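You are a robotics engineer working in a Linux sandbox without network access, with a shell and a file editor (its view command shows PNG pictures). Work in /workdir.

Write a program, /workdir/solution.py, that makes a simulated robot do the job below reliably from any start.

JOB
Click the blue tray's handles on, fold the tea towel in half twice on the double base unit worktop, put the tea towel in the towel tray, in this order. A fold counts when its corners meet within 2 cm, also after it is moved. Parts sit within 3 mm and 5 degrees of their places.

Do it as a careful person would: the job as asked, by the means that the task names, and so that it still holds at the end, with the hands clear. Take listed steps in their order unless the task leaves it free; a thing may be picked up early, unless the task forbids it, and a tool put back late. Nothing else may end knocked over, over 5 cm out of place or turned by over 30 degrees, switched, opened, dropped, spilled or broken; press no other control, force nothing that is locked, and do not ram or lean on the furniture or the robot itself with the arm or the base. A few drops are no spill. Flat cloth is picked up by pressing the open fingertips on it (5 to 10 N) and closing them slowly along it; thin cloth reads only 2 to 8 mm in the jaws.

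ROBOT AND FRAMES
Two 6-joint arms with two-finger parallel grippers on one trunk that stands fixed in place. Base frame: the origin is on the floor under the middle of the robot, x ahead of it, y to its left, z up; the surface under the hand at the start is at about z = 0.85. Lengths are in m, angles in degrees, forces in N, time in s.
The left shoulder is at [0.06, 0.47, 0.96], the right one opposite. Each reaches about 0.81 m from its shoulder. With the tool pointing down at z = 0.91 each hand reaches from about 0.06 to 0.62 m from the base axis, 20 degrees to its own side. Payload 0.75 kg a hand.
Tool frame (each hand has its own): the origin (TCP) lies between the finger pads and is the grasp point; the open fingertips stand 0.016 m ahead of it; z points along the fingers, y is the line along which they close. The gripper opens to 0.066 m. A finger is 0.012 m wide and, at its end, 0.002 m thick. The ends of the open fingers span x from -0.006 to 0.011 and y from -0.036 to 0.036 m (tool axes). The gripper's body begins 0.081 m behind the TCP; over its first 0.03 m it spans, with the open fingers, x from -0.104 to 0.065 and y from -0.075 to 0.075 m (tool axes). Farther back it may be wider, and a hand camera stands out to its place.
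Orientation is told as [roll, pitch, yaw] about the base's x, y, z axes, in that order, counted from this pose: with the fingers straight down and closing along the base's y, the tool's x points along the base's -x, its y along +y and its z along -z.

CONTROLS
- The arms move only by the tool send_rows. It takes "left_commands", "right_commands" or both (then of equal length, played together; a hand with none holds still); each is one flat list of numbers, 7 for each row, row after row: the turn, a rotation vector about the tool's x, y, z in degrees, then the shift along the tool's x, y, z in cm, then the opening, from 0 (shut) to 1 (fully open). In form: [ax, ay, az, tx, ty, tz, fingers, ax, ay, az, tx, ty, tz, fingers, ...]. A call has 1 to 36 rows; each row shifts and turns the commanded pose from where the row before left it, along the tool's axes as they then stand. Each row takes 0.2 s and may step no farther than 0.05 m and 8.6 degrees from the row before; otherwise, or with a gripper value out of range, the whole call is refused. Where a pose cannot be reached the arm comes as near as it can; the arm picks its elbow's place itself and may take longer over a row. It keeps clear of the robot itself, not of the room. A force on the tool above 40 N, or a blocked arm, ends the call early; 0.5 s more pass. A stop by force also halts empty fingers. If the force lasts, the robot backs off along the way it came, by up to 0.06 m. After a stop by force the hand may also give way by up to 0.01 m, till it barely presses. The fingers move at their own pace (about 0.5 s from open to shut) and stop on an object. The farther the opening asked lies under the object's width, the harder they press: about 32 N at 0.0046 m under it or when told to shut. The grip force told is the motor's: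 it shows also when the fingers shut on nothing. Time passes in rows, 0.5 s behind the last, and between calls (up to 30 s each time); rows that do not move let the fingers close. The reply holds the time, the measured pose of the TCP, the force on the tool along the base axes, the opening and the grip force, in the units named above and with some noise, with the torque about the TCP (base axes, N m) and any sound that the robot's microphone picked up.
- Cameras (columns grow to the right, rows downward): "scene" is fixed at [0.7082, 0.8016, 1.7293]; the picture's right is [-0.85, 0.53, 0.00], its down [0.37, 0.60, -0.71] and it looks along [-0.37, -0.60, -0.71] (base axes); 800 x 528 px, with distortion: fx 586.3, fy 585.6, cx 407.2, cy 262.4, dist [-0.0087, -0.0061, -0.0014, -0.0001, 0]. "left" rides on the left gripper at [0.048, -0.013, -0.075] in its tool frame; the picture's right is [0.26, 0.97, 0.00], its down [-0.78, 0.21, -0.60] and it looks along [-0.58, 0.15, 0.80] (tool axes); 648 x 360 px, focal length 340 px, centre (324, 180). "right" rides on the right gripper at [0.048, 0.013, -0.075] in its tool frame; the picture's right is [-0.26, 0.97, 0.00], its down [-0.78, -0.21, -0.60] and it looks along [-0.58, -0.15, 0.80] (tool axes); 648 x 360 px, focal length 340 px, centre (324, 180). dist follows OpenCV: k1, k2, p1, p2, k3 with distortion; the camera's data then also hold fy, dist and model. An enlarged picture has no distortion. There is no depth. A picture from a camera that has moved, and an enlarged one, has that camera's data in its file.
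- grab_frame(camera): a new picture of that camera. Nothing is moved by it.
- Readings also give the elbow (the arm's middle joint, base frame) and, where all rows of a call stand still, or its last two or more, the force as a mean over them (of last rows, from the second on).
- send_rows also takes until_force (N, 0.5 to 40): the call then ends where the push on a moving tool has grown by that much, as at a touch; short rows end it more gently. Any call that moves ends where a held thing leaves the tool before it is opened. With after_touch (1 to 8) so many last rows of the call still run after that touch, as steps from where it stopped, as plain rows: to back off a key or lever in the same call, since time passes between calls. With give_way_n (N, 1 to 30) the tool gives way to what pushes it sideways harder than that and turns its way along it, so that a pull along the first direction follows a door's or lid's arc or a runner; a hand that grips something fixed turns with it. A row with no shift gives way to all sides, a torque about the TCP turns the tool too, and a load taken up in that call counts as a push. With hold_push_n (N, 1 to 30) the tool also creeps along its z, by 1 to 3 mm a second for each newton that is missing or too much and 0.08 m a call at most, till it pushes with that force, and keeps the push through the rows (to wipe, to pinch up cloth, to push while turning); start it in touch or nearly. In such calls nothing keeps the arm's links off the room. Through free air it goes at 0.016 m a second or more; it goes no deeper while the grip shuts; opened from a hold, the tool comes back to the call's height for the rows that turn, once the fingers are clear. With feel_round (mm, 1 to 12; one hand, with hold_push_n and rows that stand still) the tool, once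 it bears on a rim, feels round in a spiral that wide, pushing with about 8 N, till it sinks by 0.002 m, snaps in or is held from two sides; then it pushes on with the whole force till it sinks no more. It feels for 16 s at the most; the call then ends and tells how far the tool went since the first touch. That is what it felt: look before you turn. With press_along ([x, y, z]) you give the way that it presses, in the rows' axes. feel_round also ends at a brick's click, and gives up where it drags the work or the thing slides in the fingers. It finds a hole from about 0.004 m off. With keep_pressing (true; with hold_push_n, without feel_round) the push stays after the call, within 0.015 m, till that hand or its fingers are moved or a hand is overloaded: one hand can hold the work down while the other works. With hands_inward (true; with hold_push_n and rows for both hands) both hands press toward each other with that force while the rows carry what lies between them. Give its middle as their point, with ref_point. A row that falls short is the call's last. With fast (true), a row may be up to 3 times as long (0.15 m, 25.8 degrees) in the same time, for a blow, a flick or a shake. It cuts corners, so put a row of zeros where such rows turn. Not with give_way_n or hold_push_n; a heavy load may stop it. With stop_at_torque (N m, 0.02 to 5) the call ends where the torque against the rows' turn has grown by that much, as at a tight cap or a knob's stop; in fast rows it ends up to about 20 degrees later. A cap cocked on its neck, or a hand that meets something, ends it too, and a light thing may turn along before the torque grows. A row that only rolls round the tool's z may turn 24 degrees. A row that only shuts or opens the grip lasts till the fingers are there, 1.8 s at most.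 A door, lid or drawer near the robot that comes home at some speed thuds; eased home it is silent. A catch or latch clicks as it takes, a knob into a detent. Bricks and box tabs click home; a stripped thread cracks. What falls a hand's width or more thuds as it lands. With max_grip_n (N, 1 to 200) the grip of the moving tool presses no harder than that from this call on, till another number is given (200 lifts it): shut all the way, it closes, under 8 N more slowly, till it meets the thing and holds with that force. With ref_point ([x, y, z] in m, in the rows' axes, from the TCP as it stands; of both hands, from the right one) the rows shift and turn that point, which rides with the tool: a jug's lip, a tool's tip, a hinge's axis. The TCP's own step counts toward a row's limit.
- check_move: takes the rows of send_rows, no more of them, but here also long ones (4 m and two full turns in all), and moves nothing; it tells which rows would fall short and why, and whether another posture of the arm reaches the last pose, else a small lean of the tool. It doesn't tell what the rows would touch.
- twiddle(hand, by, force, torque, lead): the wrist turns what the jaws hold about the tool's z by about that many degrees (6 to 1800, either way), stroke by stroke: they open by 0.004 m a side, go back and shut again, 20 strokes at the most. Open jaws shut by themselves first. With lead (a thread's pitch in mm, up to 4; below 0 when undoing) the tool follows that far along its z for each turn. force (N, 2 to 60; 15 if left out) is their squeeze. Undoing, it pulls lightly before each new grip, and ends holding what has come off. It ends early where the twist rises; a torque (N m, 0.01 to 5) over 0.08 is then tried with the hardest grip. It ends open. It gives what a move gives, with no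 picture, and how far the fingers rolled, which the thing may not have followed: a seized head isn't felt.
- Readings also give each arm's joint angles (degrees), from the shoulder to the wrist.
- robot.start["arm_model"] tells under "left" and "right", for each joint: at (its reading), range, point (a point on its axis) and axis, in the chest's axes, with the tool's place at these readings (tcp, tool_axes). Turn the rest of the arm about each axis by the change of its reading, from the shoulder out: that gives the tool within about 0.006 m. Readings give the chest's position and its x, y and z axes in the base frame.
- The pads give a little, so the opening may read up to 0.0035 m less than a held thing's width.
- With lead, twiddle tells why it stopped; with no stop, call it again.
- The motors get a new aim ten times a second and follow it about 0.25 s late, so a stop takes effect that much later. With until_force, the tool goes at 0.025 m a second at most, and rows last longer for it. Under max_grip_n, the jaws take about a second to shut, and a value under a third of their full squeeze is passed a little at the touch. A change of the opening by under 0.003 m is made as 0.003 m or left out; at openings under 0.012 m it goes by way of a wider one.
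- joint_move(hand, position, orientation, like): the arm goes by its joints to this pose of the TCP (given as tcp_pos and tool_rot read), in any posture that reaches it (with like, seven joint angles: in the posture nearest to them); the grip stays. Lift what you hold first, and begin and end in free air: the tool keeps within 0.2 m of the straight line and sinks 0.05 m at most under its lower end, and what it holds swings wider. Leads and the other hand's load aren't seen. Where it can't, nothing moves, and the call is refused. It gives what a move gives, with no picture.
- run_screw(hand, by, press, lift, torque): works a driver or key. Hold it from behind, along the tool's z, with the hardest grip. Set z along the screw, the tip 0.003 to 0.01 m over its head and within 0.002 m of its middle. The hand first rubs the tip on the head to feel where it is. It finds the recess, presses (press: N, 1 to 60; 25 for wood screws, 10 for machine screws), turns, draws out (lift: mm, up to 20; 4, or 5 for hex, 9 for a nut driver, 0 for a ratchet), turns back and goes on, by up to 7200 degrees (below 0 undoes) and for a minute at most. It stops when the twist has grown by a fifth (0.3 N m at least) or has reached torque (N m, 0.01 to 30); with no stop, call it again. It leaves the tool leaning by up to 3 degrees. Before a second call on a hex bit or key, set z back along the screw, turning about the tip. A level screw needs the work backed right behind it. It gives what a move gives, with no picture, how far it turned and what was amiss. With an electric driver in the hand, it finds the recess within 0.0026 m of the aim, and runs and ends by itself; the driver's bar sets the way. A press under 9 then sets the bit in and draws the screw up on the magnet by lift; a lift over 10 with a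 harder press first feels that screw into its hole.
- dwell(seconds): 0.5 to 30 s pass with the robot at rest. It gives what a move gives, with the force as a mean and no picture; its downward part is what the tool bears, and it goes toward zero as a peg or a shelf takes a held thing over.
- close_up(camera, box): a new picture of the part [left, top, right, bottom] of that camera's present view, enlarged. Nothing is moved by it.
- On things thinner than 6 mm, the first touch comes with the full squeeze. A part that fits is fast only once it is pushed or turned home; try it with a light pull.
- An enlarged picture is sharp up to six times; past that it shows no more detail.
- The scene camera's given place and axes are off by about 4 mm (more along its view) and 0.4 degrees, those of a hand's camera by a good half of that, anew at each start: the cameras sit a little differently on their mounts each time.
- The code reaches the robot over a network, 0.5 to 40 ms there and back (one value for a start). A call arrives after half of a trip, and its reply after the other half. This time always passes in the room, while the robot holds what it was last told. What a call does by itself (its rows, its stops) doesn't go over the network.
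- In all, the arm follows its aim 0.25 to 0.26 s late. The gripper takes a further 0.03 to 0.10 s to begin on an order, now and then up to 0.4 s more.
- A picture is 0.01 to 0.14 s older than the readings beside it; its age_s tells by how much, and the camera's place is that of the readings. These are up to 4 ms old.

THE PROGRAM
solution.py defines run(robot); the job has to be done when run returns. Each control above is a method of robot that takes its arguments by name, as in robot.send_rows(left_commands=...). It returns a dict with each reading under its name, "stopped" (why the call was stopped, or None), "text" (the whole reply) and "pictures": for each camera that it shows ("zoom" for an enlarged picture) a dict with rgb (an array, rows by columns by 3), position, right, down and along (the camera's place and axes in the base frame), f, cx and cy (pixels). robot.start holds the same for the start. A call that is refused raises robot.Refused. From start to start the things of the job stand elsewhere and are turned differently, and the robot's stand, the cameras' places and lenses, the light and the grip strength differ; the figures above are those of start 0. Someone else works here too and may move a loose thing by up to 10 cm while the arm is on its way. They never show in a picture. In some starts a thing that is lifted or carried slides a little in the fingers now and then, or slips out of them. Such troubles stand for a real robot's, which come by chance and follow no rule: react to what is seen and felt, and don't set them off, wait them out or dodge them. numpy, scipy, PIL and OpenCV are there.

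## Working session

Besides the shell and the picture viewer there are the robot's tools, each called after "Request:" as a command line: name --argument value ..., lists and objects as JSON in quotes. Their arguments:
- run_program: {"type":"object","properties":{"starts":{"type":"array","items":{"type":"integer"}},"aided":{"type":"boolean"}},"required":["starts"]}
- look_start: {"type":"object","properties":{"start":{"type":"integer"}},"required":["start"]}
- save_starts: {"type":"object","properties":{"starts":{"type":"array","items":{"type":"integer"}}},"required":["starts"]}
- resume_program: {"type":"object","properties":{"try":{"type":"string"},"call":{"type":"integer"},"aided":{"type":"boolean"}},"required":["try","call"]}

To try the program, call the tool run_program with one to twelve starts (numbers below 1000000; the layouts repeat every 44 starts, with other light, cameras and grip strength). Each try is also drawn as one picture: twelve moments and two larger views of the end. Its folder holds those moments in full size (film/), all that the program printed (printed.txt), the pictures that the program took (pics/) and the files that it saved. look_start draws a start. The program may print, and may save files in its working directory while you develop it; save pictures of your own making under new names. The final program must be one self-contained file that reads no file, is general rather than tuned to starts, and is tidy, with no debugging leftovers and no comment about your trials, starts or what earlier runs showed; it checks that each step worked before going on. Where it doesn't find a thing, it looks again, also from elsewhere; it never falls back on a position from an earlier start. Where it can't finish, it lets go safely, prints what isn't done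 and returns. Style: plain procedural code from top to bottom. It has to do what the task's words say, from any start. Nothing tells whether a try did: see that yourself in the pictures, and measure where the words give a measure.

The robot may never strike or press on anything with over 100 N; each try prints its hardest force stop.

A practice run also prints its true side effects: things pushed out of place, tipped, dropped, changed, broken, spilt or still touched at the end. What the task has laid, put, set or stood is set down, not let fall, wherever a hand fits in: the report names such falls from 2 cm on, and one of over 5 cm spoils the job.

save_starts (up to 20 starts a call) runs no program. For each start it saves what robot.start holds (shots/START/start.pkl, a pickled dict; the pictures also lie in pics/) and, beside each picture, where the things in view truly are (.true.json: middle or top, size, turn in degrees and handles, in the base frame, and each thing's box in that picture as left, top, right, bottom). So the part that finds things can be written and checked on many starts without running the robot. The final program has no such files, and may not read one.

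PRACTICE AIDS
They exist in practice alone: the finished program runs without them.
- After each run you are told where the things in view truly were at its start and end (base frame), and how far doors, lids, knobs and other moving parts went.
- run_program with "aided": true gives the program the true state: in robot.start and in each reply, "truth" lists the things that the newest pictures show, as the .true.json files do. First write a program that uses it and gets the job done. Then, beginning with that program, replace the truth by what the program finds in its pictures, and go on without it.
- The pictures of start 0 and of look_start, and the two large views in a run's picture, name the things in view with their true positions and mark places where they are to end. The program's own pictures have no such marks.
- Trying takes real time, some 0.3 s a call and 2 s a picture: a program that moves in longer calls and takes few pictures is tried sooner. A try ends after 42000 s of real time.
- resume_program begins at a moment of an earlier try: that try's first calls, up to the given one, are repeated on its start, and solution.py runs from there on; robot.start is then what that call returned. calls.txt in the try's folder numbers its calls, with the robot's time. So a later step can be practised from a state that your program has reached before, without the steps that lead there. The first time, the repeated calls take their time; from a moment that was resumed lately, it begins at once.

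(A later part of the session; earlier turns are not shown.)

Request:
run_program --starts '[0,44,88,132,176,220,264,308]' --aided true

```text
start 0: the program ran to its end; ended at 44 s after 38 calls; force stops 0; side effects: none; picture: runs/013_start0/film.png
truly, at the start (base frame, m): towel tray middle [0.385, -0.274, 0.876], turned -87.0 degrees; tray handle middle [0.372, -0.219, 0.877], turned -91.0 degrees; tray handle middle [0.377, -0.309, 0.877], turned -83.0 degrees; tea towel middle [0.467, 0.098, 0.851], its own corners [[0.305, 0.292, 0.855], [0.31, -0.071, 0.854], [0.611, -0.084, 0.852], [0.606, 0.28, 0.851]], 100% lying open; double base unit worktop top [0.598, 0.235, 0.85], turned -90.0 degrees; cloth tray top [0.385, -0.274, 0.854], turned -87.0 degrees; kettle switch middle [0.6, -0.319, 0.888], turned to 0.0 degrees (shut 0.0, open 14.0); mug middle [0.59, -0.49, 0.897], turned -120.0 degrees; kettle lid middle [0.709, -0.303, 1.065], turned to -0.0 degrees (shut 0.0, open 82.0); electric kettle middle [0.699, -0.33, 0.964], turned -110.0 degrees; kettle base middle [0.71, -0.3, 0.861], turned -110.0 degrees; tumbler middle [0.62, -0.65, 0.896], turned -90.0 degrees
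truly, at the end (base frame, m): towel tray middle [0.385, -0.274, 0.876], turned -87.0 degrees; tray handle middle [0.372, -0.219, 0.877], turned -91.0 degrees; tray handle middle [0.377, -0.309, 0.877], turned -83.0 degrees; tea towel middle [0.38, 0.006, 0.859], its own corners [[0.366, 0.016, 0.871], [0.312, -0.077, 0.854], [0.357, -0.077, 0.867], [0.364, -0.056, 0.867]], 23% lying open; double base unit worktop top [0.598, 0.235, 0.85], turned -90.0 degrees; cloth tray top [0.385, -0.274, 0.854], turned -87.0 degrees; steel mixing bowl middle [0.43, 0.44, 0.912], turned -90.0 degrees; kettle switch middle [0.6, -0.319, 0.888], turned to 0.0 degrees (shut 0.0, open 14.0); kettle lid middle [0.709, -0.303, 1.065], turned to -0.0 degrees (shut 0.0, open 82.0); mug middle [0.59, -0.49, 0.897], turned -120.0 degrees; electric kettle middle [0.699, -0.33, 0.964], turned -110.0 degrees
truly, parts that move: kettle switch turns from 0 (shut) to 14 (open) degrees: 0 at the start, 0 to 0 on the way, 0 at the end; kettle lid turns from 0 (shut) to 82 (open) degrees: -0 at the start, -0 to -0 on the way, -0 at the end; food waste caddy lid turns from 0 (shut) to 108 (open) degrees: -0 at the start, -0 to -0 on the way, -0 at the end; food waste caddy handle turns from -94 (shut) to 94 (open) degrees: -94 at the start, -94 to -94 on the way, -94 at the end; left double base unit door turns from 0 (shut) to 108 (open) degrees: 0 at the start, 0 to 0 on the way, 0 at the end

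start 44: the program ran to its end; ended at 50 s after 38 calls; force stops 0; side effects: none; picture: runs/013_start44/film.png
truly, at the start (base frame, m): towel tray middle [0.385, -0.274, 0.876], turned -87.0 degrees; tray handle middle [0.372, -0.22, 0.877], turned -91.0 degrees; tray handle middle [0.377, -0.309, 0.877], turned -83.0 degrees; tea towel middle [0.467, 0.098, 0.851], its own corners [[0.305, 0.292, 0.855], [0.31, -0.071, 0.854], [0.611, -0.084, 0.852], [0.606, 0.28, 0.851]], 100% lying open; double base unit worktop top [0.598, 0.235, 0.85], turned -90.0 degrees; cloth tray top [0.385, -0.274, 0.854], turned -87.0 degrees; kettle switch middle [0.6, -0.319, 0.888], turned to 0.0 degrees (shut 0.0, open 14.0); kettle lid middle [0.709, -0.304, 1.065], turned to -0.0 degrees (shut 0.0, open 82.0); mug middle [0.59, -0.49, 0.897], turned -120.0 degrees; electric kettle middle [0.699, -0.33, 0.964], turned -110.0 degrees; kettle base middle [0.71, -0.3, 0.861], turned -110.0 degrees; top drawer middle [0.528, -0.425, 0.726], slid to 0.0 (shut 0.0, open 0.565)
truly, at the end (base frame, m): towel tray middle [0.385, -0.274, 0.876], turned -87.0 degrees; tray handle middle [0.372, -0.22, 0.877], turned -91.0 degrees; tray handle middle [0.377, -0.309, 0.877], turned -83.0 degrees; tea towel middle [0.442, 0.073, 0.859], its own corners [[0.438, 0.103, 0.879], [0.328, -0.062, 0.854], [0.586, 0.052, 0.852], [0.465, 0.023, 0.86]], 42% lying open; double base unit worktop top [0.598, 0.235, 0.85], turned -90.0 degrees; cloth tray top [0.385, -0.274, 0.854], turned -87.0 degrees; steel mixing bowl middle [0.43, 0.44, 0.912], turned -90.0 degrees; kettle switch middle [0.6, -0.319, 0.888], turned to 0.0 degrees (shut 0.0, open 14.0); kettle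 lid middle [0.709, -0.304, 1.065], turned to -0.0 degrees (shut 0.0, open 82.0); mug middle [0.59, -0.49, 0.897], turned -120.0 degrees
truly, parts that move: kettle switch turns from 0 (shut) to 14 (open) degrees: 0 at the start, 0 to 0 on the way, 0 at the end; kettle lid turns from 0 (shut) to 82 (open) degrees: -0 at the start, -0 to -0 on the way, -0 at the end; top drawer slides from 0 (shut) to 565 (open) mm: 0 at the start, 0 to 0 on the way, 0 at the end; food waste caddy lid turns from 0 (shut) to 108 (open) degrees: -0 at the start, -0 to -0 on the way, -0 at the end; food waste caddy handle turns from -94 (shut) to 94 (open) degrees: -94 at the start, -94 to -94 on the way, -94 at the end; right double base unit door turns from 0 (shut) to 108 (open) degrees: 0 at the start, 0 to 0 on the way, 0 at the end; left double base unit door turns from 0 (shut) to 108 (open) degrees: 0 at the start, 0 to 0 on the way, 0 at the end

start 88: the program ran to its end; ended at 50 s after 38 calls; force stops 0; side effects: none; picture: runs/013_start88/film.png
truly, at the start (base frame, m): towel tray middle [0.385, -0.274, 0.876], turned -87.0 degrees; tray handle middle [0.372, -0.22, 0.877], turned -91.0 degrees; tray handle middle [0.377, -0.309, 0.877], turned -83.0 degrees; tea towel middle [0.467, 0.098, 0.851], its own corners [[0.305, 0.292, 0.855], [0.31, -0.071, 0.854], [0.611, -0.084, 0.852], [0.606, 0.28, 0.851]], 100% lying open; double base unit worktop top [0.598, 0.235, 0.85], turned -90.0 degrees; cloth tray top [0.385, -0.274, 0.854], turned -87.0 degrees; kettle switch middle [0.6, -0.319, 0.888], turned to 0.0 degrees (shut 0.0, open 14.0); kettle lid middle [0.709, -0.304, 1.065], turned to -0.0 degrees (shut 0.0, open 82.0); mug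 middle [0.59, -0.49, 0.897], turned -120.0 degrees; electric kettle middle [0.699, -0.33, 0.964], turned -110.0 degrees; steel mixing bowl middle [0.43, 0.44, 0.912], turned -90.0 degrees
truly, at the end (base frame, m): towel tray middle [0.385, -0.274, 0.876], turned -87.0 degrees; tray handle middle [0.372, -0.22, 0.877], turned -91.0 degrees; tray handle middle [0.377, -0.309, 0.877], turned -83.0 degrees; tea towel middle [0.375, 0.006, 0.858], its own corners [[0.318, 0.017, 0.869], [0.312, -0.082, 0.854], [0.363, -0.071, 0.865], [0.355, -0.049, 0.874]], 23% lying open; double base unit worktop top [0.598, 0.235, 0.85], turned -90.0 degrees; cloth tray top [0.385, -0.274, 0.854], turned -87.0 degrees; steel mixing bowl middle [0.43, 0.44, 0.912], turned -90.0 degrees; kettle switch middle [0.6, -0.319, 0.888], turned to 0.0 degrees (shut 0.0, open 14.0); kettle lid middle [0.709, -0.304, 1.065], turned to -0.0 degrees (shut 0.0, open 82.0); mug middle [0.59, -0.49, 0.897], turned -120.0 degrees; electric kettle middle [0.699, -0.33, 0.964], turned -110.0 degrees
truly, parts that move: kettle switch turns from 0 (shut) to 14 (open) degrees: 0 at the start, 0 to 0 on the way, 0 at the end; kettle lid turns from 0 (shut) to 82 (open) degrees: -0 at the start, -0 to -0 on the way, -0 at the end; food waste caddy lid turns from 0 (shut) to 108 (open) degrees: -0 at the start, -0 to -0 on the way, -0 at the end; food waste caddy handle turns from -94 (shut) to 94 (open) degrees: -94 at the start, -94 to -94 on the way, -94 at the end

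start 132: the program ran to its end; ended at 44 s after 38 calls; force stops 0; side effects: none; picture: runs/013_start132/film.png
truly, at the start (base frame, m): towel tray middle [0.385, -0.274, 0.876], turned -87.0 degrees; tray handle middle [0.372, -0.22, 0.877], turned -91.0 degrees; tray handle middle [0.377, -0.309, 0.877], turned -83.0 degrees; tea towel middle [0.467, 0.098, 0.851], its own corners [[0.305, 0.292, 0.855], [0.31, -0.071, 0.854], [0.611, -0.084, 0.852], [0.606, 0.28, 0.851]], 100% lying open; double base unit worktop top [0.598, 0.235, 0.85], turned -90.0 degrees; cloth tray top [0.385, -0.274, 0.854], turned -87.0 degrees; kettle switch middle [0.6, -0.319, 0.888], turned to 0.0 degrees (shut 0.0, open 14.0)
truly, at the end (base frame, m): towel tray middle [0.385, -0.274, 0.876], turned -87.0 degrees; tray handle middle [0.372, -0.22, 0.877], turned -91.0 degrees; tray handle middle [0.377, -0.309, 0.877], turned -83.0 degrees; tea towel middle [0.432, 0.078, 0.859], its own corners [[0.419, 0.138, 0.875], [0.32, -0.047, 0.854], [0.573, 0.068, 0.852], [0.469, 0.034, 0.865]], 39% lying open; double base unit worktop top [0.598, 0.235, 0.85], turned -90.0 degrees; cloth tray top [0.385, -0.274, 0.854], turned -87.0 degrees; steel mixing bowl middle [0.43, 0.44, 0.912], turned -90.0 degrees; kettle switch middle [0.6, -0.319, 0.888], turned to 0.0 degrees (shut 0.0, open 14.0); kettle lid middle [0.709, -0.304, 1.065], turned to -0.0 degrees (shut 0.0, open 82.0); mug middle [0.59, -0.49, 0.897], turned -120.0 degrees
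truly, parts that move: kettle switch turns from 0 (shut) to 14 (open) degrees: 0 at the start, 0 to 0 on the way, 0 at the end; food waste caddy lid turns from 0 (shut) to 108 (open) degrees: -0 at the start, -0 to -0 on the way, -0 at the end; kettle lid turns from 0 (shut) to 82 (open) degrees: -0 at the start, -0 to -0 on the way, -0 at the end; food waste caddy handle turns from -94 (shut) to 94 (open) degrees: -94 at the start, -94 to -94 on the way, -94 at the end

start 176: the program ran to its end; ended at 40 s after 38 calls; force stops 0; side effects: none; picture: runs/013_start176/film.png
truly, at the start (base frame, m): towel tray middle [0.385, -0.274, 0.876], turned -87.0 degrees; tray handle middle [0.372, -0.22, 0.877], turned -91.0 degrees; tray handle middle [0.377, -0.309, 0.877], turned -83.0 degrees; tea towel middle [0.467, 0.098, 0.851], its own corners [[0.305, 0.292, 0.855], [0.31, -0.071, 0.854], [0.611, -0.084, 0.852], [0.606, 0.28, 0.851]], 100% lying open; double base unit worktop top [0.598, 0.235, 0.85], turned -90.0 degrees; cloth tray top [0.385, -0.274, 0.854], turned -87.0 degrees; kettle switch middle [0.6, -0.319, 0.888], turned to 0.0 degrees (shut 0.0, open 14.0); kettle lid middle [0.709, -0.304, 1.065], turned to -0.0 degrees (shut 0.0, open 82.0)
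truly, at the end (base frame, m): towel tray middle [0.385, -0.274, 0.876], turned -87.0 degrees; tray handle middle [0.372, -0.22, 0.877], turned -91.0 degrees; tray handle middle [0.377, -0.309, 0.877], turned -83.0 degrees; tea towel middle [0.37, 0.035, 0.859], its own corners [[0.272, 0.082, 0.851], [0.319, -0.067, 0.852], [0.351, -0.069, 0.856], [0.38, -0.051, 0.865]], 27% lying open; double base unit worktop top [0.598, 0.235, 0.85], turned -90.0 degrees; cloth tray top [0.385, -0.274, 0.854], turned -87.0 degrees; steel mixing bowl middle [0.435, 0.448, 0.912], turned -91.0 degrees; kettle switch middle [0.6, -0.319, 0.888], turned to 0.0 degrees (shut 0.0, open 14.0); kettle lid middle [0.709, -0.304, 1.065], turned to -0.0 degrees (shut 0.0, open 82.0); mug middle [0.59, -0.49, 0.897], turned -120.0 degrees
truly, parts that move: kettle switch turns from 0 (shut) to 14 (open) degrees: 0 at the start, 0 to 0 on the way, 0 at the end; kettle lid turns from 0 (shut) to 82 (open) degrees: -0 at the start, -0 to -0 on the way, -0 at the end; food waste caddy lid turns from 0 (shut) to 108 (open) degrees: -0 at the start, -0 to -0 on the way, -0 at the end; food waste caddy handle turns from -94 (shut) to 94 (open) degrees: -94 at the start, -94 to -94 on the way, -94 at the end

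start 220: the program ran to its end; ended at 41 s after 38 calls; force stops 0; side effects: none; picture: runs/013_start220/film.png
truly, at the start (base frame, m): towel tray middle [0.385, -0.274, 0.876], turned -87.0 degrees; tray handle middle [0.372, -0.219, 0.877], turned -91.0 degrees; tray handle middle [0.377, -0.309, 0.877], turned -83.0 degrees; tea towel middle [0.467, 0.098, 0.851], its own corners [[0.305, 0.292, 0.855], [0.31, -0.071, 0.854], [0.611, -0.084, 0.852], [0.606, 0.28, 0.851]], 100% lying open; double base unit worktop top [0.598, 0.235, 0.85], turned -90.0 degrees; cloth tray top [0.385, -0.274, 0.854], turned -87.0 degrees; kettle switch middle [0.6, -0.319, 0.888], turned to 0.0 degrees (shut 0.0, open 14.0); mug middle [0.59, -0.49, 0.897], turned -120.0 degrees; electric kettle middle [0.699, -0.33, 0.964], turned -110.0 degrees
truly, at the end (base frame, m): towel tray middle [0.385, -0.274, 0.876], turned -87.0 degrees; tray handle middle [0.372, -0.219, 0.877], turned -91.0 degrees; tray handle middle [0.377, -0.309, 0.877], turned -83.0 degrees; tea towel middle [0.442, 0.089, 0.858], its own corners [[0.461, 0.138, 0.865], [0.336, -0.052, 0.854], [0.591, 0.065, 0.852], [0.478, 0.06, 0.88]], 43% lying open; double base unit worktop top [0.598, 0.235, 0.85], turned -90.0 degrees; cloth tray top [0.385, -0.274, 0.854], turned -87.0 degrees; steel mixing bowl middle [0.43, 0.44, 0.912], turned -90.0 degrees; kettle switch middle [0.6, -0.319, 0.888], turned to 0.0 degrees (shut 0.0, open 14.0); kettle lid middle [0.709, -0.303, 1.065], turned to -0.0 degrees (shut 0.0, open 82.0); mug middle [0.59, -0.49, 0.897], turned -120.0 degrees
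truly, parts that move: kettle switch turns from 0 (shut) to 14 (open) degrees: 0 at the start, 0 to 0 on the way, 0 at the end; food waste caddy lid turns from 0 (shut) to 108 (open) degrees: -0 at the start, -0 to -0 on the way, -0 at the end; food waste caddy handle turns from -94 (shut) to 94 (open) degrees: -94 at the start, -94 to -94 on the way, -94 at the end; right double base unit door turns from 0 (shut) to 108 (open) degrees: 0 at the start, 0 to 0 on the way, 0 at the end; left double base unit door turns from 0 (shut) to 108 (open) degrees: 0 at the start, 0 to 0 on the way, 0 at the end; top drawer slides from 0 (shut) to 565 (open) mm: 0 at the start, 0 to 0 on the way, 0 at the end; kettle lid turns from 0 (shut) to 82 (open) degrees: -0 at the start, -0 to -0 on the way, -0 at the end

start 264: the program ran to its end; ended at 42 s after 38 calls; force stops 0; side effects: none; picture: runs/013_start264/film.png
truly, at the start (base frame, m): towel tray middle [0.385, -0.274, 0.876], turned -87.0 degrees; tray handle middle [0.372, -0.219, 0.877], turned -91.0 degrees; tray handle middle [0.377, -0.309, 0.877], turned -83.0 degrees; tea towel middle [0.467, 0.098, 0.851], its own corners [[0.305, 0.292, 0.855], [0.31, -0.071, 0.854], [0.611, -0.084, 0.852], [0.606, 0.28, 0.851]], 100% lying open; double base unit worktop top [0.598, 0.235, 0.85], turned -90.0 degrees; cloth tray top [0.385, -0.274, 0.854], turned -87.0 degrees; kettle switch middle [0.6, -0.319, 0.888], turned to 0.0 degrees (shut 0.0, open 14.0); kettle lid middle [0.709, -0.303, 1.065], turned to -0.0 degrees (shut 0.0, open 82.0); mug middle [0.59, -0.49, 0.897], turned -120.0 degrees; electric kettle middle [0.699, -0.33, 0.964], turned -110.0 degrees; steel mixing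 bowl middle [0.43, 0.44, 0.912], turned -90.0 degrees; kettle base middle [0.71, -0.3, 0.861], turned -110.0 degrees
truly, at the end (base frame, m): towel tray middle [0.385, -0.274, 0.876], turned -87.0 degrees; tray handle middle [0.372, -0.219, 0.877], turned -91.0 degrees; tray handle middle [0.377, -0.309, 0.877], turned -83.0 degrees; tea towel middle [0.367, 0.004, 0.858], its own corners [[0.33, 0.007, 0.868], [0.303, -0.073, 0.853], [0.346, -0.079, 0.855], [0.338, -0.079, 0.875]], 22% lying open; double base unit worktop top [0.598, 0.235, 0.85], turned -90.0 degrees; cloth tray top [0.385, -0.274, 0.854], turned -87.0 degrees; steel mixing bowl middle [0.43, 0.44, 0.912], turned -90.0 degrees; kettle switch middle [0.6, -0.319, 0.888], turned to 0.0 degrees (shut 0.0, open 14.0); kettle lid middle [0.709, -0.303, 1.065], turned to -0.0 degrees (shut 0.0, open 82.0); mug middle [0.59, -0.49, 0.897], turned -120.0 degrees
truly, parts that move: kettle switch turns from 0 (shut) to 14 (open) degrees: 0 at the start, 0 to 0 on the way, 0 at the end; kettle lid turns from 0 (shut) to 82 (open) degrees: -0 at the start, -0 to -0 on the way, -0 at the end; food waste caddy lid turns from 0 (shut) to 108 (open) degrees: -0 at the start, -0 to -0 on the way, -0 at the end; food waste caddy handle turns from -94 (shut) to 94 (open) degrees: -94 at the start, -94 to -94 on the way, -94 at the end

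start 308: the program ran to its end; ended at 45 s after 38 calls; force stops 0; side effects: none; picture: runs/013_start308/film.png
truly, at the start (base frame, m): towel tray middle [0.385, -0.274, 0.876], turned -87.0 degrees; tray handle middle [0.372, -0.22, 0.877], turned -91.0 degrees; tray handle middle [0.377, -0.309, 0.877], turned -83.0 degrees; tea towel middle [0.467, 0.098, 0.851], its own corners [[0.305, 0.292, 0.855], [0.31, -0.071, 0.854], [0.611, -0.084, 0.852], [0.606, 0.28, 0.851]], 100% lying open; double base unit worktop top [0.598, 0.235, 0.85], turned -90.0 degrees; cloth tray top [0.385, -0.274, 0.854], turned -87.0 degrees; kettle switch middle [0.6, -0.319, 0.888], turned to 0.0 degrees (shut 0.0, open 14.0)
truly, at the end (base frame, m): towel tray middle [0.385, -0.274, 0.876], turned -87.0 degrees; tray handle middle [0.372, -0.22, 0.877], turned -91.0 degrees; tray handle middle [0.377, -0.309, 0.877], turned -83.0 degrees; tea towel middle [0.442, 0.056, 0.857], its own corners [[0.39, 0.08, 0.859], [0.352, -0.056, 0.854], [0.456, -0.036, 0.855], [0.447, -0.017, 0.852]], 33% lying open; double base unit worktop top [0.598, 0.235, 0.85], turned -90.0 degrees; cloth tray top [0.385, -0.274, 0.854], turned -87.0 degrees; steel mixing bowl middle [0.43, 0.44, 0.912], turned -90.0 degrees; kettle switch middle [0.6, -0.319, 0.888], turned to 0.0 degrees (shut 0.0, open 14.0); kettle lid middle [0.709, -0.304, 1.065], turned to -0.0 degrees (shut 0.0, open 82.0); mug middle [0.59, -0.49, 0.897], turned -120.0 degrees
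truly, parts that move: kettle switch turns from 0 (shut) to 14 (open) degrees: 0 at the start, 0 to 0 on the way, 0 at the end; food waste caddy lid turns from 0 (shut) to 108 (open) degrees: -0 at the start, -0 to -0 on the way, -0 at the end; kettle lid turns from 0 (shut) to 82 (open) degrees: -0 at the start, -0 to -0 on the way, -0 at the end; food waste caddy handle turns from -94 (shut) to 94 (open) degrees: -94 at the start, -94 to -94 on the way, -94 at the end
```

```bash
cd /workdir && cat lib1.py && cat exp.py && cat lg.sh
```

```text
import numpy as np
from scipy.spatial.transform import Rotation as Rot

HANDS = ('left', 'right')
TOP = 0.85
UP = np.array([0., 0., 1.])
DOWN = np.diag([-1., 1., -1.])
TIP = np.array([0.005, 0., 0.016])
JAW = 0.066
STIFF = np.array([200., 330., 250., 60., 80., 20.])
aim, opening, state = {}, {}, {}


def turn(axis, degrees):
    return Rot.from_rotvec(np.asarray(axis, float) * np.radians(degrees)).as_matrix()


def angle(A, B):
    return np.degrees(Rot.from_matrix(A.T @ B).magnitude())


def lean(yaw, tilt):
    return turn(UP, yaw) @ turn([0, 1, 0], -tilt) @ DOWN


def rolled(R, degrees):
    axis = np.cross(R[:, 1], UP)
    return turn(axis / np.linalg.norm(axis), degrees) @ R


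def pose(hand):
    R = Rot.from_euler('xyz', state[hand + '_tool_rot'], degrees=True).as_matrix() @ DOWN
    return np.array(state[hand + '_tcp_pos']), R


def tip(hand):
    p, R = pose(hand)
    return p + R @ TIP


def at_tip(point, R):
    return np.asarray(point, float) - R @ TIP, R


def begin(robot):
    state.update(robot.start)
    for hand in HANDS:
        aim[hand] = pose(hand)
        opening[hand] = min(1., state[hand + '_grip_width'] / JAW + 0.01)


def forward(hand, q):
    model = state['arm_model'][hand]
    R, t, joints = np.eye(3), np.zeros(3), []
    for a, p, q0, qi in zip(np.array(model['axis']), np.array(model['point']), model['at'], q):
        if a.any():
            a = a / np.linalg.norm(a)
            joints.append((R @ a, R @ p + t))
            Ri = turn(a, qi - q0)
            t, R = t + R @ (p - Ri @ p), R @ Ri
    P = R @ model['tcp'] + t
    J = np.array([np.r_[np.cross(a, P - p), a] for a, p in joints]).T
    return P + state['chest position'], R @ np.array(model['tool_axes']).T, J


def inverse(hand, p, R, q=None):
    q = np.array(state[hand + '_joint angles'] if q is None else q, float)
    limits = np.array(state['arm_model'][hand]['range'])
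    for _ in range(60):
        P, Rq, J = forward(hand, q)
        e = np.r_[p - P, 0.2 * Rot.from_matrix(R @ Rq.T).as_rotvec()]
        if np.linalg.norm(e) < 2e-4:
            return q
        J[3:] *= 0.2
        dq = np.linalg.solve(J.T @ J + 1e-4 * np.eye(6), J.T @ e)
        q[[0, 1, 3, 4, 5, 6]] += np.degrees(dq * min(1, 0.3 / np.abs(dq).max()))
        q = np.clip(q, limits[:, 0], limits[:, 1])
    return None


def pressed(hand, p, R, force):
    """The aim that makes the soft arm press straight down with this force at this pose."""
    J = forward(hand, state[hand + '_joint angles'])[2]
    give = (J / STIFF) @ J.T @ [0, 0, -force, 0, 0, 0]
    return p + give[:3], Rot.from_rotvec(give[3:]).as_matrix() @ R


def play(robot, paths, **options):
    """paths: for each hand one (place, axes, opening) a row."""
    count = max(len(path) for path in paths.values())
    for first in range(0, count, 36):
        rows = {}
        for hand, path in paths.items():
            rows[hand + '_commands'] = flat = []
            for i in range(first, min(count, first + 36)):
                p, R, g = path[min(i, len(path) - 1)]
                p0, R0 = aim[hand]
                flat += [float(v) for v in np.r_[Rot.from_matrix(R0.T @ R).as_rotvec(degrees=True), R0.T @ (p - p0) * 100, g]]
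                aim[hand], opening[hand] = (np.array(p), R), g
        state.update(robot.send_rows(**rows, **options))
        short = 'out of reach' in state['text']
        for hand in paths:
            p, R = pose(hand)
            if short or state['stopped'] or np.linalg.norm(p - aim[hand][0]) > 0.035 or angle(R, aim[hand][1]) > 4:
                log('   RESYNC', hand, state['stopped'], np.round(p - aim[hand][0], 4), round(angle(R, aim[hand][1]), 1), extra())
                aim[hand] = p, R
        if state['stopped']:
            return False
    return True


def between(start, end, count):
    (p0, R0, g0), (p1, R1, g1) = start, end
    spin = Rot.from_matrix(R0.T @ R1).as_rotvec()
    return [(p0 + (p1 - p0) * s, R0 @ Rot.from_rotvec(spin * s).as_matrix(), g0 + (g1 - g0) * s) for s in np.arange(1, count + 1) / count]


def move(robot, *legs, step=0.04, rest=0, **options):
    """Each leg gives, by hand, (place, axes) or (place, axes, opening); the hands go together."""
    hands = [hand for hand in HANDS if any(hand in leg for leg in legs)]
    paths = {hand: [(*aim[hand], opening[hand])] for hand in hands}
    for leg in legs:
        ends = {hand: (*leg[hand], paths[hand][-1][2])[:3] if hand in leg else paths[hand][-1] for hand in hands}
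        count = max(max(np.linalg.norm(ends[h][0] - paths[h][-1][0]) / step, angle(ends[h][1], paths[h][-1][1]) / 7.5, 1) for h in hands)
        for hand in hands:
            paths[hand] += between(paths[hand][-1], ends[hand], int(np.ceil(count - 1e-6)))
    return play(robot, {hand: path[1:] + path[-1:] * rest for hand, path in paths.items()}, **options)


# ---- dev helpers
import os, re, pickle
LOGF = []
def log(*a):
    if not LOGF: LOGF.append(open('log.txt', 'w'))
    np.set_printoptions(precision=4, suppress=True, linewidth=200)
    print('%.1f' % state.get('time', 0), *a, file=LOGF[0], flush=True)
def extra(): return ' | '.join(l for l in state['text'].split('\n') if not l.startswith(('left_', 'right_', 'left joints', 'right joints', 'chest', 'time')))
def show(tag, hands=HANDS):
    for h in hands:
        log(tag, h, 'tip', tip(h), 'lag', np.round((aim[h][0] - pose(h)[0]) * 1000, 1), 'roll', round(np.degrees(np.arcsin(pose(h)[1][2, 1])), 2), 'F', state[h + '_contact_force'], 'T', state[h + '_ft_torque'], 'w', state[h + '_grip_width'], state[h + '_grip_force'], extra())
def variant(): return int(re.search(r'start(\d+)', os.getcwd()).group(1)) // 44
def truth(name): return [t for t in state['truth'] if t['name'] == name]
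def proj(pic, P):
    d = np.asarray(P, float) - pic['position']; z = d @ pic['along']
    return np.stack([pic['cx'] + pic['f'] * (d @ pic['right']) / z, pic['cy'] + pic['f'] * (d @ pic['down']) / z], -1)
def snap(robot, tag, P, w=330):
    u, v = proj(robot.start['pictures']['scene'], P)
    u = np.clip(u, w / 2, 800 - w / 2); v = np.clip(v, w * .33, 528 - w * .33)
    r = robot.close_up(camera='scene', box=[int(x) for x in (u - w / 2, v - w * .33, u + w / 2, v + w * .33)])
    state['truth'] = r['truth']
    t = truth('tea towel')
    if not t: log(tag, 'no towel'); return None
    c = np.array(t[0]['own_corners'])
    log(tag, 'TOWEL', c.tolist(), 'L', (c[3] - c[0]) * 1000, 'R', (c[2] - c[1]) * 1000, 'max %.0f' % (1000 * np.linalg.norm(c[:, None] - c, axis=2).max()), {k: v for k, v in t[0].items() if k not in ('name', 'corners', 'own_corners', 'box')})
    return c

def level(robot, spots):
    hands = list(spots)
    move(robot, {h: (*at_tip(P + 0.04 * UP, rolled(R, 5)), 1.) for h, (P, R) in spots.items()}, {h: at_tip(P + 0.028 * UP, rolled(R, 5)) for h, (P, R) in spots.items()}, {h: at_tip(P + 0.016 * UP, rolled(R, 5)) for h, (P, R) in spots.items()})
    lag = {h: (aim[h][0] - pose(h)[0]) for h in hands}
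    z, rl = {h: [] for h in hands}, {h: [] for h in hands}
    for a in (5, -5):
        move(robot, {h: pressed(h, *at_tip(P + 0.004 * UP + lag[h], rolled(R, a)), 4) for h, (P, R) in spots.items()}, step=0.012)
        show('probe', hands)
        for h in hands:
            z[h].append(tip(h)[2]); rl[h].append(pose(h)[1][2, 1])
    out = {}
    for h, (P, R) in spots.items():
        s = (rl[h][0] + rl[h][1]) / 2 - (z[h][0] - z[h][1]) / (2 * 0.034)
        z0 = z[h][0] - 0.034 * (rl[h][0] - s)
        out[h] = np.degrees(s), z0
        log('LEVEL', h, 'roll %.2f z0 %.4f' % out[h])
    return out


def pinch(robot, spots, lev, width, inward, force=7):
    g = width / JAW; hands = list(spots)
    T = {h: (np.r_[P[:2], lev[h][1]], rolled(R, lev[h][0])) for h, (P, R) in spots.items()}
    move(robot, {h: at_tip(tip(h) + 0.03 * UP, R) for h, (P, R) in T.items()}, {h: at_tip(P + 0.035 * UP, R) for h, (P, R) in T.items()}, {h: (*at_tip(P + 0.034 * UP, R), g) for h, (P, R) in T.items()}, {h: at_tip(P + 0.022 * UP, R) for h, (P, R) in T.items()}, {h: at_tip(P + 0.010 * UP, R) for h, (P, R) in T.items()})
    lag = {h: (aim[h][0] - pose(h)[0], aim[h][1] @ pose(h)[1].T) for h in hands}
    move(robot, {h: pressed(h, at_tip(P, R)[0] + lag[h][0], lag[h][1] @ R, force) for h, (P, R) in T.items()}, step=0.012)
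    show('press', hands); log('want', {h: T[h][0] for h in hands})
    for h in hands: robot.grab_frame(camera=h)
    play(robot, {h: [(aim[h][0] + inward[h] * width / 2 * s, aim[h][1], x) for s, x in ((0.3, g), (0.65, 0.), (1, 0.), (1, 0.), (1, 0.))] for h in hands}, max_grip_n=20)
    show('shut', hands)
    for h in hands: robot.grab_frame(camera=h)
    return T


def unit(v):
    v = v * [1, 1, 0]
    return v / np.linalg.norm(v)


def flat(p): return np.r_[p[:2], TOP]


def park(robot):
    move(robot, {'left': at_tip([0.25, 0.28, 1.08], lean(-40, 0)), 'right': at_tip([0.28, -0.22, 1.05], lean(40, 0))})


def carry(robot, T, goal, height, mid, tag):
    legs = []
    for s in np.linspace(0, 1, 13)[1:]:
        leg = {}
        for h in T:
            P, R = tip(h), T[h][1]; Q, RQ = goal[h]
            e = 0.5 - 0.5 * np.cos(np.pi * s); e = 0.5 * (e + s)
            Ri = R @ Rot.from_rotvec(Rot.from_matrix(R.T @ RQ).as_rotvec() * np.clip((e - 0.15) / 0.7, 0, 1)).as_matrix()
            leg[h] = at_tip(P + (Q - P) * e + (height * np.sin(np.pi * s) + 0.012 * s) * UP, Ri)
        legs.append(leg)
    move(robot, *legs[:6]); snap(robot, 'mid' + tag, mid + 0.04 * UP)
    move(robot, *legs[6:])
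    lag = {h: (aim[h][0] - pose(h)[0]) for h in T}
    move(robot, {h: (at_tip(*goal[h])[0] + lag[h], goal[h][1]) for h in T}, step=0.008)
    show('down' + tag, list(T)); log('want', {h: goal[h][0] for h in T}); snap(robot, 'down' + tag, mid)
    move(robot, {h: (*aim[h], 0.3) for h in T}, {h: (aim[h][0] + 0.002 * UP, aim[h][1], 0.3) for h in T}, {h: (aim[h][0] - 0.03 * aim[h][1][:, 2], aim[h][1], 0.3) for h in T}, {h: (aim[h][0] - 0.03 * aim[h][1][:, 2] + 0.07 * UP, aim[h][1], 0.3) for h in T}, step=0.02)
    park(robot)
    return snap(robot, 'FOLD' + tag, mid)


def run(robot):
    begin(robot); v = variant() % 8
    outer, inner, spin, pitch, outer2, inner2 = [(-6, 30, 90, 35, -8, 30), (10, 35, 90, 35, 10, 35), (-6, 42, 90, 35, -8, 42), (8, 42, 90, 35, 8, 42),
                                 (-6, 30, 0, 20, -8, 22), (10, 35, 0, 20, -8, 36), (-6, 30, 45, 50, -8, 30), (-6, 22, 90, 35, -8, 50)][v]
    log(outer, inner, spin, pitch, outer2, inner2); outer /= 1000; inner /= 1000; outer2 /= 1000; inner2 /= 1000
    c = np.array(truth('tea towel')[0]['own_corners']); mid = c.mean(0)
    u = unit(c[0] - c[1] + c[3] - c[2]); n = np.cross(u, UP); yaw = np.degrees(np.arctan2(n[1], n[0]))
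    inward = {'left': unit(-n - u), 'right': unit(u - n)}
    pick = {'left': c[3], 'right': c[2]}
    spots = {h: (flat(pick[h]) + inward[h] * (outer + inner) / 2, lean(yaw + a, t)) for h, a, t in (('left', -45, 20), ('right', 45, 38))}
    move(robot, {h: at_tip(P + 0.18 * UP - 0.12 * n, R) for h, (P, R) in spots.items()}, {h: at_tip(P + 0.07 * UP - 0.01 * n, R) for h, (P, R) in spots.items()})
    lev = level(robot, spots)
    T = pinch(robot, spots, lev, inner - outer, inward)
    c1 = snap(robot, 'pinched', mid)
    goal = {h: (flat(c1[i]) + unit(n + s * u) * inner + 0.006 * UP, turn(u, -pitch) @ lean(yaw + s * (45 + spin), 0)) for h, i, s in (('left', 0, -1), ('right', 1, 1))}
    c = carry(robot, T, goal, 0.10, mid, '1')
    h = 'left'
    u = unit(c[0] - c[1] + c[3] - c[2]); n = np.cross(u, UP); yaw = np.degrees(np.arctan2(n[1], n[0]))
    A, B = flat(c[0] + c[3]) * [.5, .5, 1], flat(c[1] + c[2]) * [.5, .5, 1]
    shift = -0.05 * u
    spots = {h: (A + 0.06 * n - u * (outer2 + inner2) / 2, lean(yaw, 30))}
    move(robot, {h: at_tip(spots[h][0] + 0.14 * UP - 0.05 * n - 0.03 * u, spots[h][1])}, {h: at_tip(spots[h][0] + 0.05 * UP - 0.05 * u, spots[h][1])})
    lev = level(robot, {h: (spots[h][0] - 0.05 * u, spots[h][1])})
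    T = pinch(robot, spots, lev, inner2 - outer2, {h: -u})
    c1 = snap(robot, 'pinched2', mid)
    B = flat(c1[1] + c1[2]) * [.5, .5, 1]
    carry(robot, T, {h: (B + 0.06 * n + u * inner2 + 0.009 * UP, lean(yaw, 30))}, 0.12, mid - 0.07 * n, '2')
#!/bin/bash
# lg.sh run pattern starts...
r=$1; p=$2; shift; shift
for s in "$@"; do echo "== $s $(head -1 runs/${r}_start$s/log.txt | cut -c1-60)"; grep -E "$p" runs/${r}_start$s/log.txt | sed -E "s/TOWEL \[\[.*\]\] L/L/; s/tip \[[^]]*\] lag \[[^]]*\] //; s/\{'centre.*top_z': //; s/'lies_open': //" | cut -c1-${W:-130}; done
```

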